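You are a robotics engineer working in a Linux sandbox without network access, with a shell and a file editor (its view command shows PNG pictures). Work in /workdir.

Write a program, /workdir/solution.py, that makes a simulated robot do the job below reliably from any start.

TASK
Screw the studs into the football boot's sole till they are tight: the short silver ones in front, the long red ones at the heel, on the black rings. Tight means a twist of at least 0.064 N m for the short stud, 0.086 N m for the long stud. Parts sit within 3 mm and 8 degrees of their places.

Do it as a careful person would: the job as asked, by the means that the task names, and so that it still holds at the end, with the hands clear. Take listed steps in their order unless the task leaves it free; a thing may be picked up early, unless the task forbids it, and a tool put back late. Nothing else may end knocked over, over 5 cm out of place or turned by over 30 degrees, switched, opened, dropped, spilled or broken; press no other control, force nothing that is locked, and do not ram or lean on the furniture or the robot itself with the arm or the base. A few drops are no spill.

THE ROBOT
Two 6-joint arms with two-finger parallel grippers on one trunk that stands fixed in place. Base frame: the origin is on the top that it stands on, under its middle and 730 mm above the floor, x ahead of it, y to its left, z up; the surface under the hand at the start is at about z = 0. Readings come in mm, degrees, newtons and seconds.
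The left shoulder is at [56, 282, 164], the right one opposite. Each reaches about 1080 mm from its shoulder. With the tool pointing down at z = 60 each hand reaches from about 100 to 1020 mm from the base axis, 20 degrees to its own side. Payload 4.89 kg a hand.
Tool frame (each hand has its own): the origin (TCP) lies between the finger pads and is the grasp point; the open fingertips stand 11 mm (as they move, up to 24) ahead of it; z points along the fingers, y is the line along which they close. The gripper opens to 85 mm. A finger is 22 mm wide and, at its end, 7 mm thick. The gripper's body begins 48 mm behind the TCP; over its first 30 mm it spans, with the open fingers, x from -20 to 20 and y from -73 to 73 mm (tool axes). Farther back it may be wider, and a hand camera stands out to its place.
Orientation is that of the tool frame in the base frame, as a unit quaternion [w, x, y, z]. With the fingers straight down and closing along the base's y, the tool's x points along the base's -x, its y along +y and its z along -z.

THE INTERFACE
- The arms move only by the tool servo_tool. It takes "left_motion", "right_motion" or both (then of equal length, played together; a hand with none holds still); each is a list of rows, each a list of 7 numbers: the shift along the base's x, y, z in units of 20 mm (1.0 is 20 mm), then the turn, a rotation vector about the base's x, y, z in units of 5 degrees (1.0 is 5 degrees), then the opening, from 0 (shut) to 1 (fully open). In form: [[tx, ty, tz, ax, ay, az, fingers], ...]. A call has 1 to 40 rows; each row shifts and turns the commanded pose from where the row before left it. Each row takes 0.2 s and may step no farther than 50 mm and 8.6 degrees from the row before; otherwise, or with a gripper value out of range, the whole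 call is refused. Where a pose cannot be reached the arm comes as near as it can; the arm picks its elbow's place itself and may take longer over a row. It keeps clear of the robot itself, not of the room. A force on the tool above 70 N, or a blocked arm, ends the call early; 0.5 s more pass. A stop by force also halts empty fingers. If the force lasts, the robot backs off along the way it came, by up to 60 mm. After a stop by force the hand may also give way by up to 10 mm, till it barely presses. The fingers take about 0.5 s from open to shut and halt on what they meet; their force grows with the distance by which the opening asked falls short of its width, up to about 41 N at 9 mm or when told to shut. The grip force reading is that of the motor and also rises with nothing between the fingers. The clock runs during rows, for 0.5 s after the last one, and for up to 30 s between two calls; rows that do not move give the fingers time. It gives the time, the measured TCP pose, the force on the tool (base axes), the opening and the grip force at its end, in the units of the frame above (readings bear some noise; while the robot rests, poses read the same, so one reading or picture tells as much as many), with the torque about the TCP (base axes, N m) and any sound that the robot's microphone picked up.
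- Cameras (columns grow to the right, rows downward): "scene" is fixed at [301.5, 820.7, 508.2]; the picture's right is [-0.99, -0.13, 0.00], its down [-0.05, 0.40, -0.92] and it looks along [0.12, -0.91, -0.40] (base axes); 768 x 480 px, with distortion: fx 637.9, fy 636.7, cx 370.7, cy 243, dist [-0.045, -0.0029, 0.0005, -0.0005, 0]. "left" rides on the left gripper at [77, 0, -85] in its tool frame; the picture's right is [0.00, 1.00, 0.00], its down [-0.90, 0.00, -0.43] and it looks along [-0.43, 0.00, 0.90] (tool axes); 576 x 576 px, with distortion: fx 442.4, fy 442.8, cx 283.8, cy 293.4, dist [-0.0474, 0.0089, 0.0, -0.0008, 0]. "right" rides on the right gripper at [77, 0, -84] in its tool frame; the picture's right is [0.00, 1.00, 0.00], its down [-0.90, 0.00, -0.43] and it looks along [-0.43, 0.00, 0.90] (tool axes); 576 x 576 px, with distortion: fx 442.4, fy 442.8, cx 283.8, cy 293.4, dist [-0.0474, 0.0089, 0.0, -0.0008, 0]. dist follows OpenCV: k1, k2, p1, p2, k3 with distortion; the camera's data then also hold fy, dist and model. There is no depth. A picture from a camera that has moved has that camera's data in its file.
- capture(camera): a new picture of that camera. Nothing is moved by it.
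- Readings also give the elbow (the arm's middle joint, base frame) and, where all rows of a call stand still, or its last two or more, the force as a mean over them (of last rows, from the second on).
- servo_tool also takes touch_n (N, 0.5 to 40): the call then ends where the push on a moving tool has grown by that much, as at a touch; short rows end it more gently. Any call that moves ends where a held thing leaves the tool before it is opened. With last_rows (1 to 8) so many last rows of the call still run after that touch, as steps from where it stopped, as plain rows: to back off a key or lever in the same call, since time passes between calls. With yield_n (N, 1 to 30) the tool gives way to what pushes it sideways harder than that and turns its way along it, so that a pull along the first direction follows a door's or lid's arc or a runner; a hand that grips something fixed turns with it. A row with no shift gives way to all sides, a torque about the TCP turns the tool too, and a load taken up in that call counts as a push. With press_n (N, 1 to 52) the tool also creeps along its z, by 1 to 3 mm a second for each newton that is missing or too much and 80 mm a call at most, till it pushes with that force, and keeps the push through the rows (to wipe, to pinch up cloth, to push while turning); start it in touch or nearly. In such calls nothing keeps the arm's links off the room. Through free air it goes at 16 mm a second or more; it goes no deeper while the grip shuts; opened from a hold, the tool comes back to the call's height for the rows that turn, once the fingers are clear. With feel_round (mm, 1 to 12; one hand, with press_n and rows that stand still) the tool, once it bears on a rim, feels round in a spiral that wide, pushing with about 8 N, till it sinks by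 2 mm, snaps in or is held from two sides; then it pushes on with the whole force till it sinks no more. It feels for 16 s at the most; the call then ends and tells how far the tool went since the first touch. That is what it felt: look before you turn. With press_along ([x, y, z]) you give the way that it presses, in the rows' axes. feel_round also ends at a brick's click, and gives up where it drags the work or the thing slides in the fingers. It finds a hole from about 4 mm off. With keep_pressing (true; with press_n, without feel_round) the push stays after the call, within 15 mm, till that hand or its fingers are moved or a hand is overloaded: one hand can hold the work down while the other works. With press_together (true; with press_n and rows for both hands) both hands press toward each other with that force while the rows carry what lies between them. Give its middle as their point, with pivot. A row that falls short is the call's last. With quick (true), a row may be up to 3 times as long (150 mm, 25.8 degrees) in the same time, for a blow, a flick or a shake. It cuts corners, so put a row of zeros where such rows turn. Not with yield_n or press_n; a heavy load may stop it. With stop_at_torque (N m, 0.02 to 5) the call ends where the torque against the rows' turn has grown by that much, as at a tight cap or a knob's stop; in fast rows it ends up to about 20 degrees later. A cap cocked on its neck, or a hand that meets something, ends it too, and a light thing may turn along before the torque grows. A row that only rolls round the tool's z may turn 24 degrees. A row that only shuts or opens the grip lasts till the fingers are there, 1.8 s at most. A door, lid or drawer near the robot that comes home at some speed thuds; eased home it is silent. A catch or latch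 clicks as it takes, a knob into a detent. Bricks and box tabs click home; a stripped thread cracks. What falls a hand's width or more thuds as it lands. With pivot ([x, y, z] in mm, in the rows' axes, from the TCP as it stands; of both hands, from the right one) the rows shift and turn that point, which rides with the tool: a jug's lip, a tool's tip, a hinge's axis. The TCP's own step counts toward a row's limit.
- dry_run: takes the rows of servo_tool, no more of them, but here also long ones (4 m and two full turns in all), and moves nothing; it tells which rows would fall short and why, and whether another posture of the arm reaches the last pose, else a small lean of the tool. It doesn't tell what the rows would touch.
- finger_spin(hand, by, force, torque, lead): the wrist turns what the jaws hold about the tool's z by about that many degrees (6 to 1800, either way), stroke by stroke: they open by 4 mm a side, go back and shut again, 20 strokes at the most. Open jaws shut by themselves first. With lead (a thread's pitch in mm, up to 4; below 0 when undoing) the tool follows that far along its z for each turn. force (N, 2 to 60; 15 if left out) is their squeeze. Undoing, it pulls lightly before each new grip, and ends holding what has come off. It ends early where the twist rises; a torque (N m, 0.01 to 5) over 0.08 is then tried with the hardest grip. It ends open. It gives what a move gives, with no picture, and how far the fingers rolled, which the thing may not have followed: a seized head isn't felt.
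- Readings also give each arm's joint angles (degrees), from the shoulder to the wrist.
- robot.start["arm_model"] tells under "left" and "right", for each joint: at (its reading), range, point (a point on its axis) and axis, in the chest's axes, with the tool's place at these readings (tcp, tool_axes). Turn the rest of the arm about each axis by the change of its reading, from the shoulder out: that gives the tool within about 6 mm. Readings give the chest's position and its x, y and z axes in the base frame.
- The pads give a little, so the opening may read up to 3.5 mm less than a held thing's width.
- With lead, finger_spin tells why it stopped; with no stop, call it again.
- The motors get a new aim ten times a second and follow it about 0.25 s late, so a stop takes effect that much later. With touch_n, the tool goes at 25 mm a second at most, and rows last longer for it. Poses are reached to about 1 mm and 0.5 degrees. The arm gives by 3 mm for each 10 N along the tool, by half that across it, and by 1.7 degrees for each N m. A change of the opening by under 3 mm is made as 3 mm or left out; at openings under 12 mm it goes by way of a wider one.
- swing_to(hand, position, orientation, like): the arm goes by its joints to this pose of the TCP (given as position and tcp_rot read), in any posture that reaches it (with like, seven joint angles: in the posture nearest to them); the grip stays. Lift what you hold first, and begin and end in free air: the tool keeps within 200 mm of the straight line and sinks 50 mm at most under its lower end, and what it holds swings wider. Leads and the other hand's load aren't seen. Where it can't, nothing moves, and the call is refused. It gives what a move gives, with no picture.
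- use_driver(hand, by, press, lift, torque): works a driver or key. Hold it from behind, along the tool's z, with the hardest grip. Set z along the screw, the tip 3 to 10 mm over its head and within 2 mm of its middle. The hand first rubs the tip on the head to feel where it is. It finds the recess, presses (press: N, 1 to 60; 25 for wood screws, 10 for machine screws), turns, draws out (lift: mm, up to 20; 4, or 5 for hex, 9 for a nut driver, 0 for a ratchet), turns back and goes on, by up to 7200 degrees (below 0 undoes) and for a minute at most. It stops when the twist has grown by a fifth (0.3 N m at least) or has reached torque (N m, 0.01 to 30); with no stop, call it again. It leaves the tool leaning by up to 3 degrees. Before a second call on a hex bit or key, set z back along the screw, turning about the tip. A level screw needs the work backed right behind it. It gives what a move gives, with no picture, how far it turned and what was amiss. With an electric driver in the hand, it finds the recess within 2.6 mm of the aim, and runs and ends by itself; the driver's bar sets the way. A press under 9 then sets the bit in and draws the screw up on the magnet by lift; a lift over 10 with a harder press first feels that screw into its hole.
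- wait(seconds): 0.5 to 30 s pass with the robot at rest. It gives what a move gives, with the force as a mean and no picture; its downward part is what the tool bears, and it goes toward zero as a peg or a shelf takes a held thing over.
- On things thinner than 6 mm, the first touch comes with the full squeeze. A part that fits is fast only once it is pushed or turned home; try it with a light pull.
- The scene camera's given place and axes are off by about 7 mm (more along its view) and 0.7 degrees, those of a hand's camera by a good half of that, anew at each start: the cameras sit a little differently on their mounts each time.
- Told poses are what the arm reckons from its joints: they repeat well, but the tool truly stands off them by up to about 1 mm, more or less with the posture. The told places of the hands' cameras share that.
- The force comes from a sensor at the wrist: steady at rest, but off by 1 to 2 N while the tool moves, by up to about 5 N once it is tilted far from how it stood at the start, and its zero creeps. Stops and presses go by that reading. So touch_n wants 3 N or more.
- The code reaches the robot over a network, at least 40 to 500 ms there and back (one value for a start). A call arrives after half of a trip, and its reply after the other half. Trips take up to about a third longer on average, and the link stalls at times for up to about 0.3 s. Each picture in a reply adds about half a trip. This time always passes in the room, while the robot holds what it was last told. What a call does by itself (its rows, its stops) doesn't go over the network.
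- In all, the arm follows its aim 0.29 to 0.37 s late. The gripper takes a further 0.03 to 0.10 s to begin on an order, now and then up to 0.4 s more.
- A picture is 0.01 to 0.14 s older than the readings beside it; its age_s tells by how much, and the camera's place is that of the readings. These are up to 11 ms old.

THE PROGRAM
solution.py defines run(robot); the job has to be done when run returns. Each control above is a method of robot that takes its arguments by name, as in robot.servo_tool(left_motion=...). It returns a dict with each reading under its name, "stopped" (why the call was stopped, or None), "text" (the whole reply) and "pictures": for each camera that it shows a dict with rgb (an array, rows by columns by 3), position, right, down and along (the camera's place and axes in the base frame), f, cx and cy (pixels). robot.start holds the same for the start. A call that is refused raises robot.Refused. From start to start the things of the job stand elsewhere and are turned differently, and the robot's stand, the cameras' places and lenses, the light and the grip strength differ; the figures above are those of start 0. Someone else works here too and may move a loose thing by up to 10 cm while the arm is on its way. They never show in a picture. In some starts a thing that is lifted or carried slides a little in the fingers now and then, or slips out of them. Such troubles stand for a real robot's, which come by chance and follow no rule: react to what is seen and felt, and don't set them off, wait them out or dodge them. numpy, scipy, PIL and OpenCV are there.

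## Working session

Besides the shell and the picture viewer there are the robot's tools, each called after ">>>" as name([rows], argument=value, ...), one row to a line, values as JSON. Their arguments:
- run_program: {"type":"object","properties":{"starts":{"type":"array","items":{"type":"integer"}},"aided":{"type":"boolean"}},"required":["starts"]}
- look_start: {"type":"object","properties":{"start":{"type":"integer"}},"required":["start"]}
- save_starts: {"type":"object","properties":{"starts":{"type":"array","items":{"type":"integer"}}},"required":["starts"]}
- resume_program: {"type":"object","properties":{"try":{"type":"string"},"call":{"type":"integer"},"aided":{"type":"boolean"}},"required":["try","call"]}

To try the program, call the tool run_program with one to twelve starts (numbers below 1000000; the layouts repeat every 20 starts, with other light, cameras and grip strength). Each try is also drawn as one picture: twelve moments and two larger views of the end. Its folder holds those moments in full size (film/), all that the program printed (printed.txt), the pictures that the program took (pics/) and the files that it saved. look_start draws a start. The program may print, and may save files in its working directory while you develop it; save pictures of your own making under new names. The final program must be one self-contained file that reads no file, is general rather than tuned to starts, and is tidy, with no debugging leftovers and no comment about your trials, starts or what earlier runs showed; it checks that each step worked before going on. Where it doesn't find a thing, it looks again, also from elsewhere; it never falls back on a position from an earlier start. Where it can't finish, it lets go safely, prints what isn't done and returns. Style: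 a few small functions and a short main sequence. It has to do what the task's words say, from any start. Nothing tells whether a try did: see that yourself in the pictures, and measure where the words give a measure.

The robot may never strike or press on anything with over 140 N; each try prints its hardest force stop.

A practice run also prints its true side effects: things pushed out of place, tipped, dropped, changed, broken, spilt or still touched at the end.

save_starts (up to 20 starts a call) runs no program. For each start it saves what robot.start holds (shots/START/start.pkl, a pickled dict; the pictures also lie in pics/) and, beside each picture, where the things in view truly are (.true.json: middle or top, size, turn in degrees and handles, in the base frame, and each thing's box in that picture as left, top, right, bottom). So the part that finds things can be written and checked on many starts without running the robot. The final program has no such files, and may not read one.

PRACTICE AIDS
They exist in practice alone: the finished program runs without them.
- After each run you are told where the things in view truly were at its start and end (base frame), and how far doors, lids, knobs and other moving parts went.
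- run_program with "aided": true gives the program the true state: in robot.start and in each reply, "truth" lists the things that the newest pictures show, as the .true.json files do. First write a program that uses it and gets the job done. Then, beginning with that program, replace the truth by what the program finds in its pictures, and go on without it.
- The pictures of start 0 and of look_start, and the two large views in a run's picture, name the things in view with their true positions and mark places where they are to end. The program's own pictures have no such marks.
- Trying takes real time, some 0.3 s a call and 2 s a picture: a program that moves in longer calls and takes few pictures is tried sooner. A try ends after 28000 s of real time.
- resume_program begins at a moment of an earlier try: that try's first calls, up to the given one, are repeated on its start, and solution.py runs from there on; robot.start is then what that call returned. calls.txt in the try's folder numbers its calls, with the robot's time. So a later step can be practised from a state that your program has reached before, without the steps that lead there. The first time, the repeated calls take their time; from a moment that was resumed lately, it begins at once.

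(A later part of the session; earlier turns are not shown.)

```bash
cd /workdir; python3 -c "
import json,pickle
for s in range(20):
    T=json.load(open(f'shots/{s}/pics/000_scene.true.json'))['things']
    print(s,[(t['name'][:2],t['centre'][0],t['centre'][1],t['yaw']) for t in T if t['name'] in('short stud','long stud','spacer ring')])
"
cat > solution.py <<'EOF'
import numpy as np, pickle
from scipy.spatial.transform import Rotation as Rot
DOWN=Rot.from_quat([0,1,0,0])
def rot(q): return Rot.from_quat([q[1],q[2],q[3],q[0]])
class Arm:
    def __init__(s,robot,side):
        s.r=robot; s.side=side; s.last=robot.start
        s.p=np.array(robot.start[side+'_position']); s.R=rot(robot.start[side+'_tcp_rot']); s.g=1.0
    def move(s,p,R=None,g=None,step=40,**kw):
        R=s.R if R is None else R
        g=s.g if g is None else g
        d=np.array(p)-s.p; w=(R*s.R.inv()).as_rotvec(degrees=True)
        n=int(max(1,np.ceil(np.linalg.norm(d)/step),np.ceil(np.linalg.norm(w)/8)))
        rows=[[*(d/n/20),*(w/n/5),g]]*n
        s.last=s.r.servo_tool(**{s.side+'_motion':rows},**kw)
        s.p=np.array(p,float); s.R=R; s.g=g
        print(s.side,np.round(p,1),'->',s.last[s.side+'_position'],s.last['stopped'],s.last[s.side+'_joint angles'],list(s.last.get('pictures',{})))
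        return s.last
def run(robot):
    L=Arm(robot,'left'); R=Arm(robot,'right')
    tilt=Rot.from_euler('y',25.6,degrees=True)
    r=R.move([345,-100,300],DOWN)
    print(r['text'])
    c=robot.capture(camera='right'); print(c['text'])
    R.move([345,-100,120],DOWN); robot.capture(camera='right')
    R.move([369,-80,60],DOWN); robot.capture(camera='right')
    R.move([369,-166,50],DOWN); robot.capture(camera='right')
    R.move([345,-100,300],DOWN)
    R.move([470,0,300],Rot.from_euler('y',-25,degrees=True)*DOWN); robot.capture(camera='right')
    R.move([345,-250,300],DOWN)
    L.move([310,177,330],DOWN); robot.capture(camera='left')
    L.move([310,177,260],tilt*DOWN); robot.capture(camera='left')
    L.move([380,230,160],DOWN); robot.capture(camera='left')
    L.move([270,140,160],DOWN); robot.capture(camera='left')
    L.move([310,177,330],DOWN)
EOF
```

```text
0 [('sp', 321.0, -166.0, -90.0), ('sp', 369.0, -166.0, -90.0), ('sh', 321.0, -36.0, -90.0), ('sh', 369.0, -36.0, -90.0), ('sh', 321.0, -80.0, -90.0), ('sh', 369.0, -80.0, -90.0), ('lo', 321.0, -124.0, -90.0), ('lo', 369.0, -124.0, -90.0)]
1 [('sp', 280.0, -165.0, -86.0), ('sp', 328.0, -162.0, -86.0), ('sh', 271.0, -36.0, -86.0), ('sh', 319.0, -32.0, -86.0), ('sh', 274.0, -80.0, -86.0), ('sh', 322.0, -76.0, -86.0), ('lo', 277.0, -124.0, -86.0), ('lo', 325.0, -120.0, -86.0)]
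2 [('sp', 321.0, -216.0, -90.0), ('sp', 369.0, -216.0, -90.0), ('sh', 321.0, -86.0, -90.0), ('sh', 369.0, -86.0, -90.0), ('sh', 321.0, -130.0, -90.0), ('sh', 369.0, -130.0, -90.0), ('lo', 321.0, -174.0, -90.0), ('lo', 369.0, -174.0, -90.0)]
3 [('sp', 321.0, -166.0, -90.0), ('sp', 369.0, -166.0, -90.0), ('sh', 321.0, -36.0, -90.0), ('sh', 369.0, -36.0, -90.0), ('sh', 321.0, -80.0, -90.0), ('sh', 369.0, -80.0, -90.0), ('lo', 321.0, -124.0, -90.0), ('lo', 369.0, -124.0, -90.0)]
4 [('sp', 330.0, -165.0, -90.0), ('sp', 378.0, -165.0, -90.0), ('sh', 330.0, -35.0, -90.0), ('sh', 378.0, -35.0, -90.0), ('sh', 330.0, -79.0, -90.0), ('sh', 378.0, -79.0, -90.0), ('lo', 330.0, -123.0, -90.0), ('lo', 378.0, -123.0, -90.0)]
5 [('sp', 271.0, -216.0, -90.0), ('sp', 319.0, -216.0, -90.0), ('sh', 319.0, -86.0, -90.0), ('sh', 271.0, -130.0, -90.0), ('sh', 319.0, -130.0, -90.0), ('lo', 271.0, -174.0, -90.0), ('lo', 319.0, -174.0, -90.0)]
6 [('sp', 271.0, -216.0, -90.0), ('sp', 319.0, -216.0, -90.0), ('sh', 271.0, -86.0, -90.0), ('sh', 319.0, -86.0, -90.0), ('sh', 271.0, -130.0, -90.0), ('sh', 319.0, -130.0, -90.0), ('lo', 271.0, -174.0, -90.0), ('lo', 319.0, -174.0, -90.0)]
7 [('sp', 259.0, -162.0, -91.0), ('sp', 307.0, -163.0, -91.0), ('sh', 261.0, -32.0, -91.0), ('sh', 309.0, -33.0, -91.0), ('sh', 260.0, -76.0, -91.0), ('sh', 308.0, -77.0, -91.0), ('lo', 260.0, -120.0, -91.0), ('lo', 308.0, -121.0, -91.0)]
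8 [('sp', 271.0, -216.0, -90.0), ('sp', 319.0, -216.0, -90.0), ('sh', 271.0, -86.0, -90.0), ('sh', 319.0, -86.0, -90.0), ('sh', 271.0, -130.0, -90.0), ('sh', 319.0, -130.0, -90.0), ('lo', 271.0, -174.0, -90.0), ('lo', 319.0, -174.0, -90.0)]
9 [('sp', 271.0, -216.0, -90.0), ('sp', 319.0, -216.0, -90.0), ('sh', 271.0, -86.0, -90.0), ('sh', 319.0, -86.0, -90.0), ('sh', 271.0, -130.0, -90.0), ('sh', 319.0, -130.0, -90.0), ('lo', 271.0, -174.0, -90.0), ('lo', 319.0, -174.0, -90.0)]
10 [('sp', 271.0, -216.0, -90.0), ('sp', 319.0, -216.0, -90.0), ('sh', 271.0, -86.0, -90.0), ('sh', 319.0, -86.0, -90.0), ('sh', 271.0, -130.0, -90.0), ('sh', 319.0, -130.0, -90.0), ('lo', 271.0, -174.0, -90.0), ('lo', 319.0, -174.0, -90.0)]
11 [('sp', 221.0, -166.0, -90.0), ('sp', 269.0, -166.0, -90.0), ('sh', 221.0, -36.0, -90.0), ('sh', 269.0, -36.0, -90.0), ('sh', 221.0, -80.0, -90.0), ('sh', 269.0, -80.0, -90.0), ('lo', 221.0, -124.0, -90.0), ('lo', 269.0, -124.0, -90.0)]
12 [('sp', 321.0, -166.0, -90.0), ('sp', 369.0, -166.0, -90.0), ('sh', 321.0, -36.0, -90.0), ('sh', 369.0, -36.0, -90.0), ('sh', 321.0, -80.0, -90.0), ('sh', 369.0, -80.0, -90.0), ('lo', 321.0, -124.0, -90.0), ('lo', 369.0, -124.0, -90.0)]
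13 [('sp', 321.0, -166.0, -90.0), ('sp', 369.0, -166.0, -90.0), ('sh', 321.0, -36.0, -90.0), ('sh', 369.0, -36.0, -90.0), ('sh', 321.0, -80.0, -90.0), ('sh', 369.0, -80.0, -90.0), ('lo', 321.0, -124.0, -90.0), ('lo', 369.0, -124.0, -90.0)]
14 [('sp', 321.0, -166.0, -90.0), ('sp', 369.0, -166.0, -90.0), ('sh', 321.0, -36.0, -90.0), ('sh', 369.0, -36.0, -90.0), ('sh', 321.0, -80.0, -90.0), ('sh', 369.0, -80.0, -90.0), ('lo', 321.0, -124.0, -90.0), ('lo', 369.0, -124.0, -90.0)]
15 [('sp', 221.0, -216.0, -90.0), ('sp', 269.0, -216.0, -90.0), ('sh', 221.0, -86.0, -90.0), ('sh', 269.0, -86.0, -90.0), ('sh', 221.0, -130.0, -90.0), ('sh', 269.0, -130.0, -90.0), ('lo', 221.0, -174.0, -90.0), ('lo', 269.0, -174.0, -90.0)]
16 [('sp', 321.0, -216.0, -90.0), ('sp', 369.0, -216.0, -90.0), ('sh', 321.0, -86.0, -90.0), ('sh', 369.0, -86.0, -90.0), ('sh', 321.0, -130.0, -90.0), ('sh', 369.0, -130.0, -90.0), ('lo', 321.0, -174.0, -90.0), ('lo', 369.0, -174.0, -90.0)]
17 [('sp', 271.0, -166.0, -90.0), ('sp', 319.0, -166.0, -90.0), ('sh', 271.0, -36.0, -90.0), ('sh', 319.0, -36.0, -90.0), ('sh', 271.0, -80.0, -90.0), ('sh', 319.0, -80.0, -90.0), ('lo', 271.0, -124.0, -90.0), ('lo', 319.0, -124.0, -90.0)]
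18 [('sp', 265.0, -165.0, -90.0), ('sp', 313.0, -165.0, -90.0), ('sh', 264.0, -35.0, -90.0), ('sh', 312.0, -35.0, -90.0), ('sh', 264.0, -79.0, -90.0), ('sh', 312.0, -79.0, -90.0), ('lo', 264.0, -123.0, -90.0), ('lo', 312.0, -123.0, -90.0)]
19 [('sp', 221.0, -166.0, -90.0), ('sp', 269.0, -166.0, -90.0), ('sh', 221.0, -36.0, -90.0), ('sh', 269.0, -36.0, -90.0), ('sh', 221.0, -80.0, -90.0), ('sh', 269.0, -80.0, -90.0), ('lo', 221.0, -124.0, -90.0), ('lo', 269.0, -124.0, -90.0)]
```

>>> run_program(starts=[0], aided=true)

```text
start 0: the program ran to its end; ended at 22 s after 21 calls; force stops 0; side effects: none; picture: runs/002_start0/film.png
truly, at the start (base frame, mm): boot cradle middle [310.0, 177.0, 58.0], turned -142.0 degrees; spacer ring middle [321.0, -166.0, 26.0], turned -90.0 degrees; spacer ring middle [369.0, -166.0, 26.0], turned -90.0 degrees; short stud middle [321.0, -36.0, 20.0], turned -90.0 degrees; short stud middle [369.0, -36.0, 20.0], turned -90.0 degrees; short stud middle [321.0, -80.0, 20.0], turned -90.0 degrees; short stud middle [369.0, -80.0, 20.0], turned -90.0 degrees; long stud middle [321.0, -124.0, 22.0], turned -90.0 degrees; long stud middle [369.0, -124.0, 22.0], turned -90.0 degrees; boot stud leaflet middle [668.0, 29.0, 133.0], turned -99.0 degrees; pink t-shirt middle [699.0, 463.0, 46.0], its own corners (two of the hem, then the upper outer ends) [[797.0, 421.0, 2.0], [765.0, 439.0, 2.0], [796.0, 503.0, 31.0], [794.0, 489.0, 4.0]], the middle of its top edge [640.0, 485.0, 79.0], 12% lying open; stud block middle [345.0, -100.0, 14.0], turned -90.0 degrees
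truly, at the end (base frame, mm): boot cradle middle [310.0, 177.0, 58.0], turned -142.0 degrees; spacer ring middle [321.0, -166.0, 26.0], turned -90.0 degrees; spacer ring middle [369.0, -166.0, 26.0], turned -90.0 degrees; short stud middle [321.0, -36.0, 20.0], turned -90.0 degrees; short stud middle [369.0, -36.0, 20.0], turned -90.0 degrees; short stud middle [321.0, -80.0, 20.0], turned -90.0 degrees; short stud middle [369.0, -80.0, 20.0], turned -90.0 degrees; long stud middle [321.0, -124.0, 22.0], turned -90.0 degrees; long stud middle [369.0, -124.0, 22.0], turned -90.0 degrees; stud block middle [345.0, -100.0, 14.0], turned -90.0 degrees
right [ 345 -100  300] -> [345.2, -100.8, 299.3] None [30.1, -11.4, 0.0, 107.1, 95.9, 90.1, 30.1] []
time: 2.1
left_position: [581.7, 269.4, 317.2]
left_tcp_rot: [0.0, 0.001, 1.0, 0.0]
left_wrist_force: [0.0, 0.0, -0.1]
left_torque: [0.0, 0.0, 0.0]
left_opening: 85.3
left_finger_force: 0.1
left_joint angles: [1.8, 4.8, 0.0, 89.4, 94.1, 90.0, 1.7]
left_elbow: [95.0, 412.1, 587.9]
right_position: [345.2, -100.8, 299.3]
right_tcp_rot: [0.002, 0.0, 1.0, -0.001]
right_wrist_force: [-0.1, 0.2, 0.2]
right_torque: [-0.01, -0.02, 0.01]
right_opening: 85.3
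right_finger_force: 0.0
right_joint angles: [30.1, -11.4, 0.0, 107.1, 95.9, 90.1, 30.1]
right_elbow: [-15.8, -456.1, 580.9]
right joints allow a turn about the tool's z of: [140.0, -200.0]
chest position: [-0.0, -0.0, 164.0]
chest axes: [[1.0, 0.0, 0.0], [0.0, 1.0, 0.0], [0.0, 0.0, 1.0]]
taken
right [ 345 -100  120] -> [345.6, -100.0, 119.5] None [30.1, -1.6, 0.0, 127.0, 125.4, 90.0, 30.1] []
right [369 -80  60] -> [369.1, -79.9, 60.2] None [30.8, 9.1, 0.0, 126.8, 135.8, 90.0, 30.8] []
right [ 369 -166   50] -> [369.7, -166.3, 49.5] None [19.7, 2.8, 0.0, 136.5, 139.4, 89.8, 19.7] []
right [ 345 -100  300] -> [345.5, -100.5, 299.7] None [30.0, -11.3, 0.0, 107.0, 95.8, 90.1, 30.0] []
right [470   0 300] -> [470.6, -0.1, 299.8] None [38.9, 4.3, 0.0, 100.7, 124.6, 105.5, 36.3] []
right [ 345 -250  300] -> [345.3, -250.1, 299.7] None [6.9, -26.4, 0.0, 116.9, 90.6, 89.9, 6.9] []
left [310 177 330] -> [309.6, 177.5, 330.1] None [21.6, -23.7, 0.0, 110.9, 87.4, 90.1, 21.6] []
left [310 177 260] -> [309.6, 177.8, 260.6] None [16.1, -9.5, 0.0, 108.7, 74.5, 83.0, 14.5] []
left [380 230 160] -> [379.1, 230.1, 160.6] None [9.5, -14.3, 0.0, 130.5, 116.0, 89.9, 9.5] []
left [270 140 160] -> [268.8, 140.2, 160.0] None [30.9, -18.2, 0.0, 133.2, 115.1, 90.3, 30.8] []
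left [310 177 330] -> [309.6, 177.4, 329.7] None [21.5, -23.7, 0.0, 111.0, 87.4, 90.0, 21.4] []
```

```bash
cd /workdir; ls -R runs/002_start0; cat runs/002_start0/calls.txt
```

```text
runs/002_start0:
calls.txt
film
film.png
pics
printed.txt
solution.py

runs/002_start0/film:
00_0s.png
01_0s.png
02_5s.png
03_5s.png
04_11s.png
05_11s.png
06_17s.png
07_17s.png
08_22s.png
09_22s.png
10_22s.png
11_22s.png

runs/002_start0/pics:
000_left.json
000_left.png
000_right.json
000_right.png
000_scene.json
000_scene.png
002_right.json
002_right.png
004_right.json
004_right.png
007_right.json
007_right.png
009_right.json
009_right.png
013_right.json
013_right.png
016_left.json
016_left.png
019_left.json
019_left.png
021_left.json
021_left.png
023_left.json
023_left.png
1 2.1 s servo_tool
2 2.2 s capture
3 4.0 s servo_tool
4 4.1 s capture
5 5.3 s servo_tool
6 5.4 s capture
7 6.8 s servo_tool
8 6.8 s capture
9 9.0 s servo_tool
10 10.8 s servo_tool
11 10.8 s capture
12 13.0 s servo_tool
13 15.4 s servo_tool
14 15.5 s capture
15 17.0 s servo_tool
16 17.1 s capture
17 18.7 s servo_tool
18 18.8 s capture
19 20.4 s servo_tool
20 20.5 s capture
21 22.3 s servo_tool
```

```bash
cd /workdir; cat > tmp/mont.py <<'EOF'
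import sys
from PIL import Image
out=sys.argv[1]; cols=int(sys.argv[2]); fs=sys.argv[3:]
ims=[Image.open(f).convert('RGB') for f in fs]
w=max(i.width for i in ims); h=max(i.height for i in ims)
W=Image.new('RGB',(w*cols,h*((len(ims)+cols-1)//cols)))
for k,i in enumerate(ims): W.paste(i,((k%cols)*w,(k//cols)*h))
W.save(out)
EOF
P=runs/002_start0/pics; python3 tmp/mont.py tmp/a.png 3 $P/002_right.png $P/004_right.png $P/007_right.png $P/009_right.png $P/013_right.png $P/016_left.png $P/019_left.png $P/021_left.png $P/023_left.png
```

```text
(no output)
```

View /workdir/tmp/a.png

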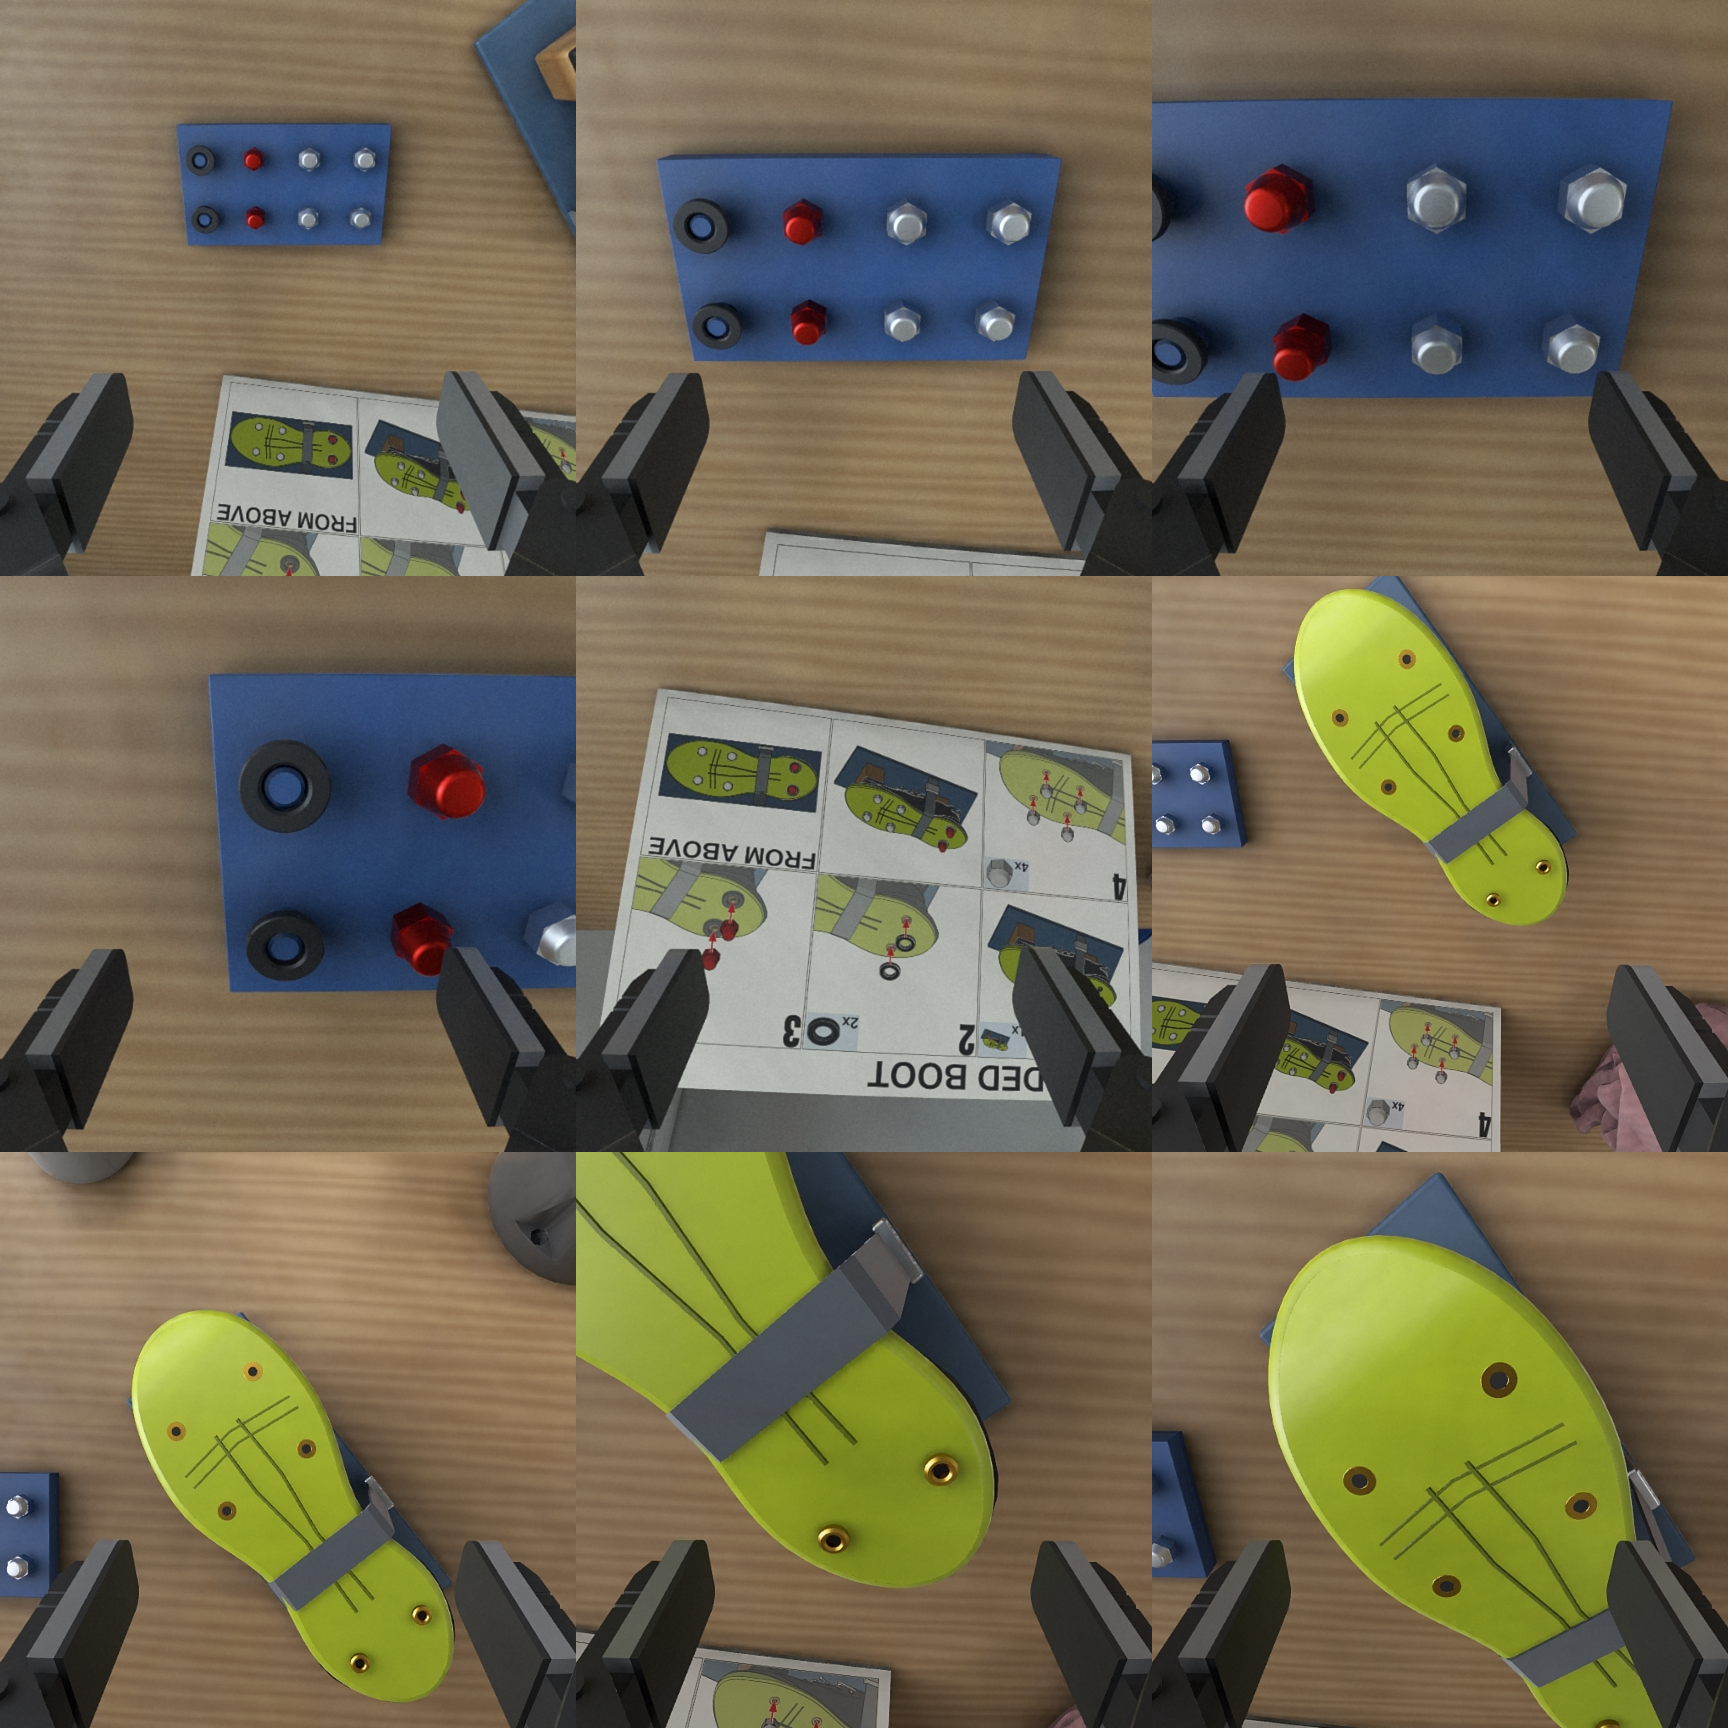

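```bash
cd /workdir; cat > tmp/base.py <<'EOF'
import numpy as np, pickle
from scipy.spatial.transform import Rotation as Rot
DOWN=Rot.from_quat([0,1,0,0])
def rot(q): return Rot.from_quat([q[1],q[2],q[3],q[0]])
def RZ(a): return Rot.from_euler('z',a,degrees=True)
def RY(a): return Rot.from_euler('y',a,degrees=True)
def RX(a): return Rot.from_euler('x',a,degrees=True)
class Arm:
    def __init__(s,robot,side):
        s.r=robot; s.side=side; s.last=robot.start
        s.p=np.array(robot.start[side+'_position']); s.R=rot(robot.start[side+'_tcp_rot']); s.g=min(1,robot.start[side+'_opening']/85)
    def show(s,tag=''):
        l=s.last; k=s.side
        R=rot(l[k+'_tcp_rot']); e=(R*DOWN.inv()).as_euler('ZYX',degrees=True)
        print(tag,k,'t',l['time'],'cmd',np.round(s.p,1),'->',l[k+'_position'],np.round(e,1),'F',l[k+'_wrist_force'],'T',l[k+'_torque'],'op',l[k+'_opening'],l[k+'_finger_force'],'j6',l[k+'_joint angles'][-1],l['stopped'])
        extra=[x for x in l['text'].split('\n') if not x.startswith(('left','right','chest','time'))]
        if extra: print('    ',extra)
    def move(s,p=None,R=None,g=None,step=40,turn=8,hold=0,**kw):
        p=s.p if p is None else p
        R=s.R if R is None else R
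        g=s.g if g is None else g
        d=np.array(p)-s.p; w=(R*s.R.inv()).as_rotvec(degrees=True)
        n=int(max(1,np.ceil(np.linalg.norm(d)/step),np.ceil(np.linalg.norm(w)/turn)))
        rows=[[*(d/n/20),*(w/n/5),g]]*n+[[0]*6+[g]]*hold
        s.last=s.r.servo_tool(**{s.side+'_motion':rows},**kw)
        s.p=np.array(p,float); s.R=R; s.g=g
        s.show()
        return s.last
    def sync(s):
        s.p=np.array(s.last[s.side+'_position']); s.R=rot(s.last[s.side+'_tcp_rot'])
    def look(s,target,dist,yaw,pitch):
        """camera looks at target; tool pitched"""
        R=RZ(yaw)*RY(-pitch)*DOWN
        along=R.apply([-0.4327,0,0.9015]); cam=np.array(target)-dist*along
        s.move(cam-R.apply([77,0,-85]),R)
        return s.r.capture(camera=s.side)
EOF
cat tmp/base.py > solution.py; cat >> solution.py <<'EOF'
def run(robot):
    L=Arm(robot,'left'); R=Arm(robot,'right')
    R.move([345,-100,250],DOWN)
    for g in (0.5,0.3,0.19,0.0):
        R.move(g=g,hold=3); robot.capture(camera='right')
    R.move([345,-100,250],RZ(90)*DOWN,g=1)
    R.look([345,-140,20],170,90,30)
    R.move([345,-100,250],DOWN)
    R.move([369,-124,60],g=0.35)
    robot.capture(camera='right')
    R.move([369,-124,43.5],step=5,touch_n=4)
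    robot.capture(camera='right')
    R.move(g=0.1,hold=3)
    robot.capture(camera='right')
    R.move([369,-124,63.5],step=5)
    robot.capture(camera='right')
    R.move([369,-124,250])
    robot.capture(camera='right')
    R.move([369,-60,300],RZ(-90)*DOWN)
    L.move([400,250,330],RZ(-90)*DOWN)
    L.look([369,-60,275],200,-90,64)
    R.move([369,-60,300],DOWN)
    robot.capture(camera='left')
    L.move([400,250,330],DOWN)
    L.look([385,235,115],160,-50,35)
EOF
```

```text
(no output)
```

>>> run_program(starts=[0], aided=true)

```text
start 0: the program ran to its end; ended at 45 s after 32 calls; force stops 0; side effects: stud5 is still touched; picture: runs/003_start0/film.png
truly, at the start (base frame, mm): boot cradle middle [310.0, 177.0, 58.0], turned -142.0 degrees; spacer ring middle [321.0, -166.0, 26.0], turned -90.0 degrees; spacer ring middle [369.0, -166.0, 26.0], turned -90.0 degrees; short stud middle [321.0, -36.0, 20.0], turned -90.0 degrees; short stud middle [369.0, -36.0, 20.0], turned -90.0 degrees; short stud middle [321.0, -80.0, 20.0], turned -90.0 degrees; short stud middle [369.0, -80.0, 20.0], turned -90.0 degrees; long stud middle [321.0, -124.0, 22.0], turned -90.0 degrees; long stud middle [369.0, -124.0, 22.0], turned -90.0 degrees; boot stud leaflet middle [668.0, 29.0, 133.0], turned -99.0 degrees; pink t-shirt middle [699.0, 463.0, 46.0], its own corners (two of the hem, then the upper outer ends) [[797.0, 421.0, 2.0], [765.0, 439.0, 2.0], [796.0, 503.0, 31.0], [794.0, 489.0, 4.0]], the middle of its top edge [640.0, 485.0, 79.0], 12% lying open; stud block middle [345.0, -100.0, 14.0], turned -90.0 degrees
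truly, at the end (base frame, mm): boot cradle middle [310.0, 177.0, 58.0], turned -142.0 degrees; spacer ring middle [321.0, -166.0, 26.0], turned -90.0 degrees; spacer ring middle [369.0, -166.0, 26.0], turned -90.0 degrees; short stud middle [321.0, -36.0, 20.0], turned -90.0 degrees; short stud middle [369.0, -36.0, 20.0], turned -90.0 degrees; short stud middle [321.0, -80.0, 20.0], turned -90.0 degrees; short stud middle [369.0, -80.0, 20.0], turned -90.0 degrees; long stud middle [321.0, -124.0, 22.0], turned -90.0 degrees; long stud middle [369.0, -61.0, 279.0], turned -90.0 degrees; stud block middle [345.0, -100.0, 14.0], turned -90.0 degrees; boot stud leaflet middle [668.0, 29.0, 133.0], turned -99.0 degrees; pink t-shirt middle [699.0, 463.0, 46.0], its own corners (two of the hem, then the upper outer ends) [[797.0, 421.0, 2.0], [765.0, 439.0, 2.0], [796.0, 503.0, 31.0], [794.0, 489.0, 4.0]], the middle of its top edge [640.0, 485.0, 79.0], 12% lying open
45. -100.  250.] -> [345.1, -100.2, 249.8] [ 0.  -0.1  0. ] F [-0.2, -0.1, 0.4] T [0.03, -0.02, 0.0] op 25.2 0.1 j6 30.1 None
 right t 7.8 cmd [ 345. -100.  250.] -> [345.1, -100.2, 249.8] [ 0.  -0.1  0. ] F [0.0, -0.2, 0.5] T [0.04, 0.0, 0.01] op 16.3 0.1 j6 30.1 None
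 right t 9.7 cmd [ 345. -100.  250.] -> [345.1, -100.2, 249.8] [ 0.  -0.1  0. ] F [-0.1, 0.1, 0.4] T [0.0, -0.01, 0.01] op 0.0 29.9 j6 30.1 None
 right t 13.0 cmd [ 345. -100.  250.] -> [345.2, -100.1, 249.7] [90.2 -0.1  0.1] F [-0.4, -0.2, 0.4] T [0.03, -0.06, 0.0] op 85.3 0.0 j6 -60.2 None
 right t 14.7 cmd [ 345.  -171.1   80.8] -> [345.1, -171.0, 80.7] [ 90.  -30.3   0.2] F [-0.1, 1.2, -0.3] T [-0.09, -0.01, -0.03] op 85.3 0.1 j6 -91.8 None
 right t 18.0 cmd [ 345. -100.  250.] -> [345.4, -100.4, 250.8] [ 0.   0.  -0.1] F [-0.2, -0.4, -0.3] T [0.07, -0.04, -0.01] op 85.3 0.0 j6 30.1 None
 right t 19.7 cmd [ 369. -124.   60.] -> [369.3, -124.6, 59.8] [-0.   0.1 -0.1] F [-0.3, 0.0, 0.8] T [-0.01, -0.03, -0.01] op 29.9 0.1 j6 25.5 None
 right t 21.4 cmd [ 369.  -124.    43.5] -> [369.4, -124.7, 43.8] [ 0.   0.  -0.1] F [-0.4, -0.3, 0.2] T [0.04, -0.06, 0.01] op 29.9 0.0 j6 25.5 None
 right t 23.3 cmd [ 369.  -124.    43.5] -> [369.4, -124.7, 44.0] [ 0.  -0.1 -0.1] F [-0.3, -0.5, 0.4] T [0.07, -0.06, 0.01] op 16.0 24.6 j6 25.5 None
 right t 25.0 cmd [ 369.  -124.    63.5] -> [369.2, -124.6, 64.1] [ 0.  -0.1 -0.1] F [-0.2, -0.4, -0.9] T [0.04, -0.04, -0.03] op 16.0 24.6 j6 25.5 None
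 right t 26.9 cmd [ 369. -124.  250.] -> [368.9, -124.9, 251.1] [ 0.   0.  -0.1] F [-0.2, 0.0, -0.5] T [0.0, -0.03, -0.01] op 16.0 24.8 j6 25.5 None
 right t 30.1 cmd [369. -60. 300.] -> [369.7, -60.9, 300.9] [-89.9   0.1   0.1] F [-0.5, -0.4, -0.1] T [0.06, -0.09, -0.02] op 16.0 24.4 j6 122.7 None
 left t 33.2 cmd [400. 250. 330.] -> [400.3, 250.4, 330.9] [-89.8  -0.2   0.3] F [0.7, 0.0, 0.2] T [0.02, 0.12, -0.01] op 85.3 0.1 j6 -84.1 None
 left t 35.6 cmd [369.   29.8 308.2] -> [369.1, 30.0, 308.8] [-89.7 -63.9  -0.5] F [2.8, -1.3, -0.6] T [-0.01, 0.22, -0.4] op 85.3 0.2 j6 -75.0 None
 right t 38.9 cmd [369. -60. 300.] -> [369.7, -60.9, 301.0] [-0.1 -0.1  0. ] F [-0.8, -0.2, 0.1] T [0.03, -0.12, -0.01] op 16.0 24.5 j6 32.9 None
 left t 42.5 cmd [400. 250. 330.] -> [400.0, 250.9, 331.5] [ 0.2 -0.1 -0.3] F [0.2, -0.3, 0.3] T [0.03, 0.01, -0.02] op 85.3 0.2 j6 5.8 None
 left t 44.9 cmd [367.2 256.2 168. ] -> [367.4, 256.7, 168.7] [-49.8 -35.   -0.3] F [0.9, -1.5, 0.6] T [0.25, 0.15, 0.02] op 85.3 0.0 j6 -68.1 None
```

```bash
cd /workdir; P=runs/003_start0/pics; ls $P/*.png; python3 tmp/mont.py tmp/a.png 4 $(ls $P/*.png | tail -n +4 | sed -n '3,$p')
```

```text
runs/003_start0/pics/000_left.png
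runs/003_start0/pics/000_right.png
runs/003_start0/pics/000_scene.png
runs/003_start0/pics/003_right.png
runs/003_start0/pics/006_right.png
runs/003_start0/pics/008_right.png
runs/003_start0/pics/010_right.png
runs/003_start0/pics/014_right.png
runs/003_start0/pics/018_right.png
runs/003_start0/pics/020_right.png
runs/003_start0/pics/023_right.png
runs/003_start0/pics/025_right.png
runs/003_start0/pics/027_right.png
runs/003_start0/pics/033_left.png
runs/003_start0/pics/035_left.png
runs/003_start0/pics/039_left.png
```

View /workdir/tmp/a.png

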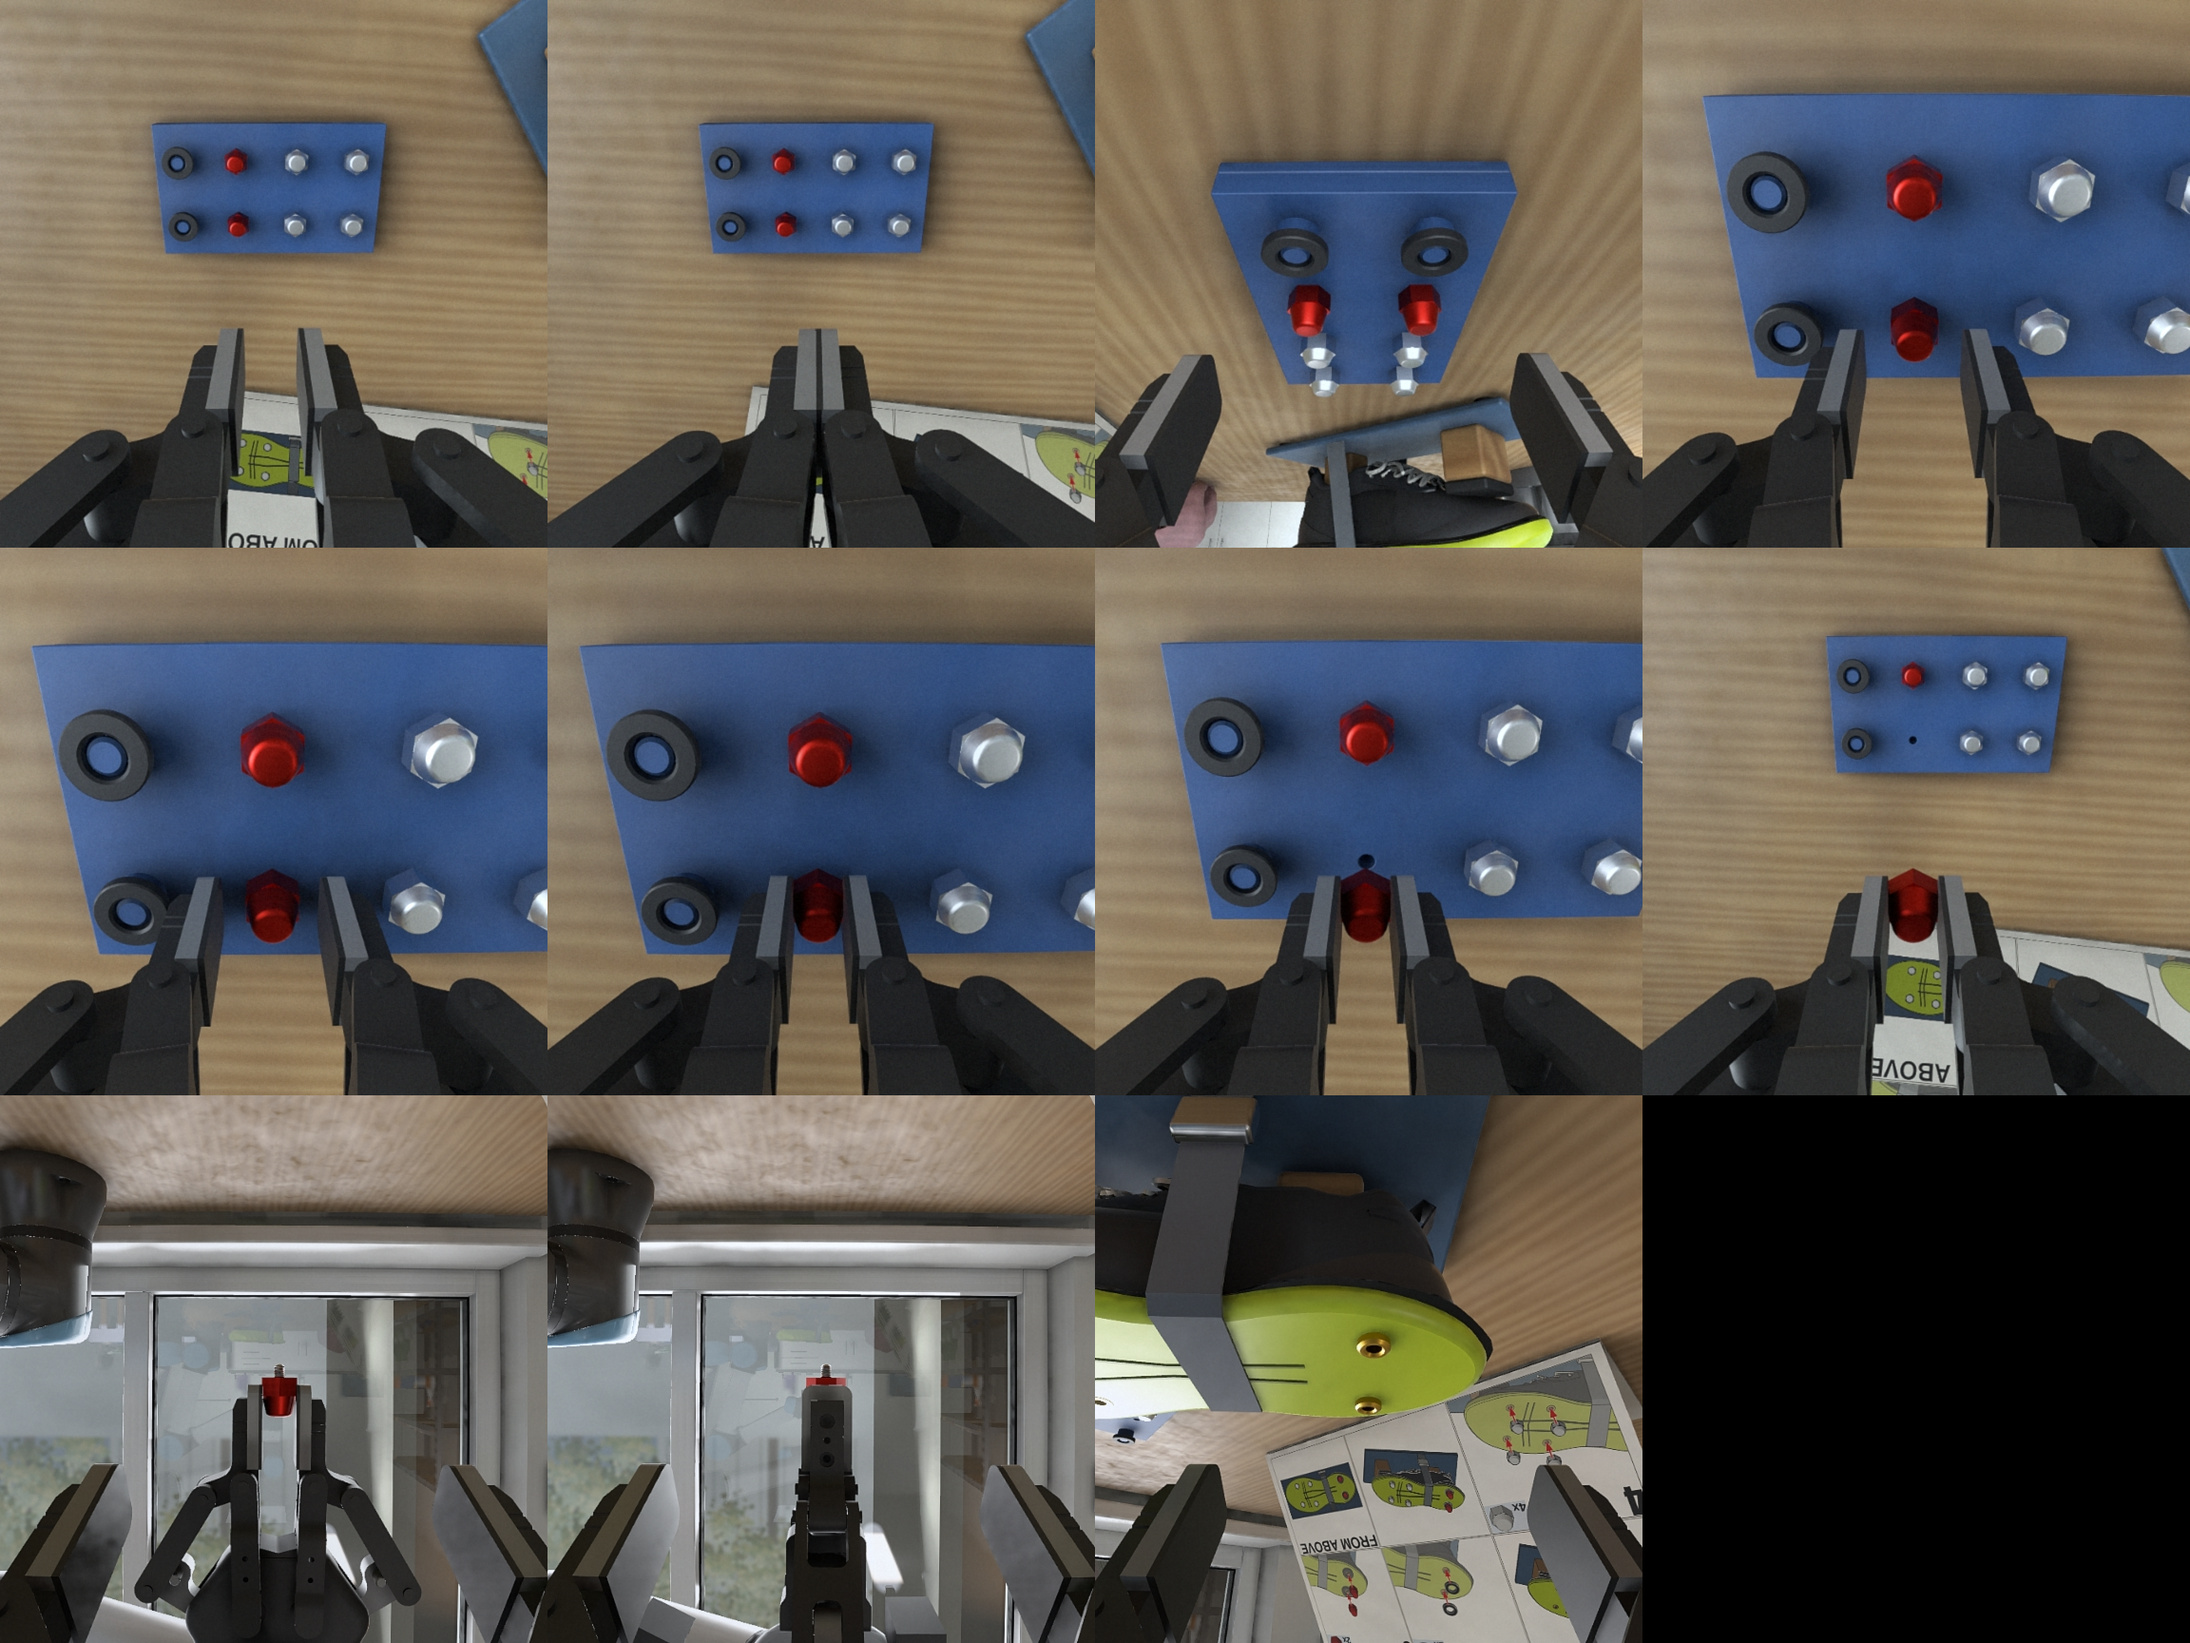

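```bash
cd /workdir; P=runs/003_start0/pics; python3 -c "
from PIL import Image
P='$P/'
W=Image.new('RGB',(1600,800))
W.paste(Image.open(P+'033_left.png').crop((254,270,334,350)).resize((800,800),Image.BICUBIC),(0,0))
W.paste(Image.open(P+'014_right.png').crop((160,210,300,350)).resize((800,800),Image.BICUBIC),(800,0))
W.save('tmp/a.png')
"; cat runs/003_start0/printed.txt | head -5; cat $P/033_left.json; ls $P
```

```text
 right t 2.1 cmd [ 345. -100.  250.] -> [345.5, -100.4, 250.3] [ 0.  -0.2  0. ] F [0.0, 0.3, 0.5] T [-0.02, -0.01, 0.01] op 85.3 0.0 j6 30.1 None
 right t 4.0 cmd [ 345. -100.  250.] -> [345.1, -100.2, 249.8] [ 0.  -0.1  0. ] F [-0.1, 0.0, 0.3] T [0.02, 0.0, 0.01] op 42.5 0.1 j6 30.1 None
 right t 5.9 cmd [ 345. -100.  250.] -> [345.1, -100.2, 249.8] [ 0.  -0.1  0. ] F [-0.2, -0.1, 0.4] T [0.03, -0.02, 0.0] op 25.2 0.1 j6 30.1 None
 right t 7.8 cmd [ 345. -100.  250.] -> [345.1, -100.2, 249.8] [ 0.  -0.1  0. ] F [0.0, -0.2, 0.5] T [0.04, 0.0, 0.01] op 16.3 0.1 j6 30.1 None
 right t 9.7 cmd [ 345. -100.  250.] -> [345.1, -100.2, 249.8] [ 0.  -0.1  0. ] F [-0.1, 0.1, 0.4] T [0.0, -0.01, 0.01] op 0.0 29.9 j6 30.1 None
{"position": [369.2, 139.0, 276.1], "right": [1.0, -0.0038, -0.0007], "down": [0.0006, -0.0087, 1.0], "along": [-0.0038, -1.0, -0.0087], "f": 442.4, "cx": 283.8, "cy": 293.4, "fy": 442.8, "dist": [-0.0474, 0.0089, 0.0, -0.0008, 0], "model": "radial", "age_s": 0.026}000_left.json
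000_left.png
000_right.json
000_right.png
000_scene.json
000_scene.png
003_right.json
003_right.png
006_right.json
006_right.png
008_right.json
008_right.png
010_right.json
010_right.png
014_right.json
014_right.png
018_right.json
018_right.png
020_right.json
020_right.png
023_right.json
023_right.png
025_right.json
025_right.png
027_right.json
027_right.png
033_left.json
033_left.png
035_left.json
035_left.png
039_left.json
039_left.png
```

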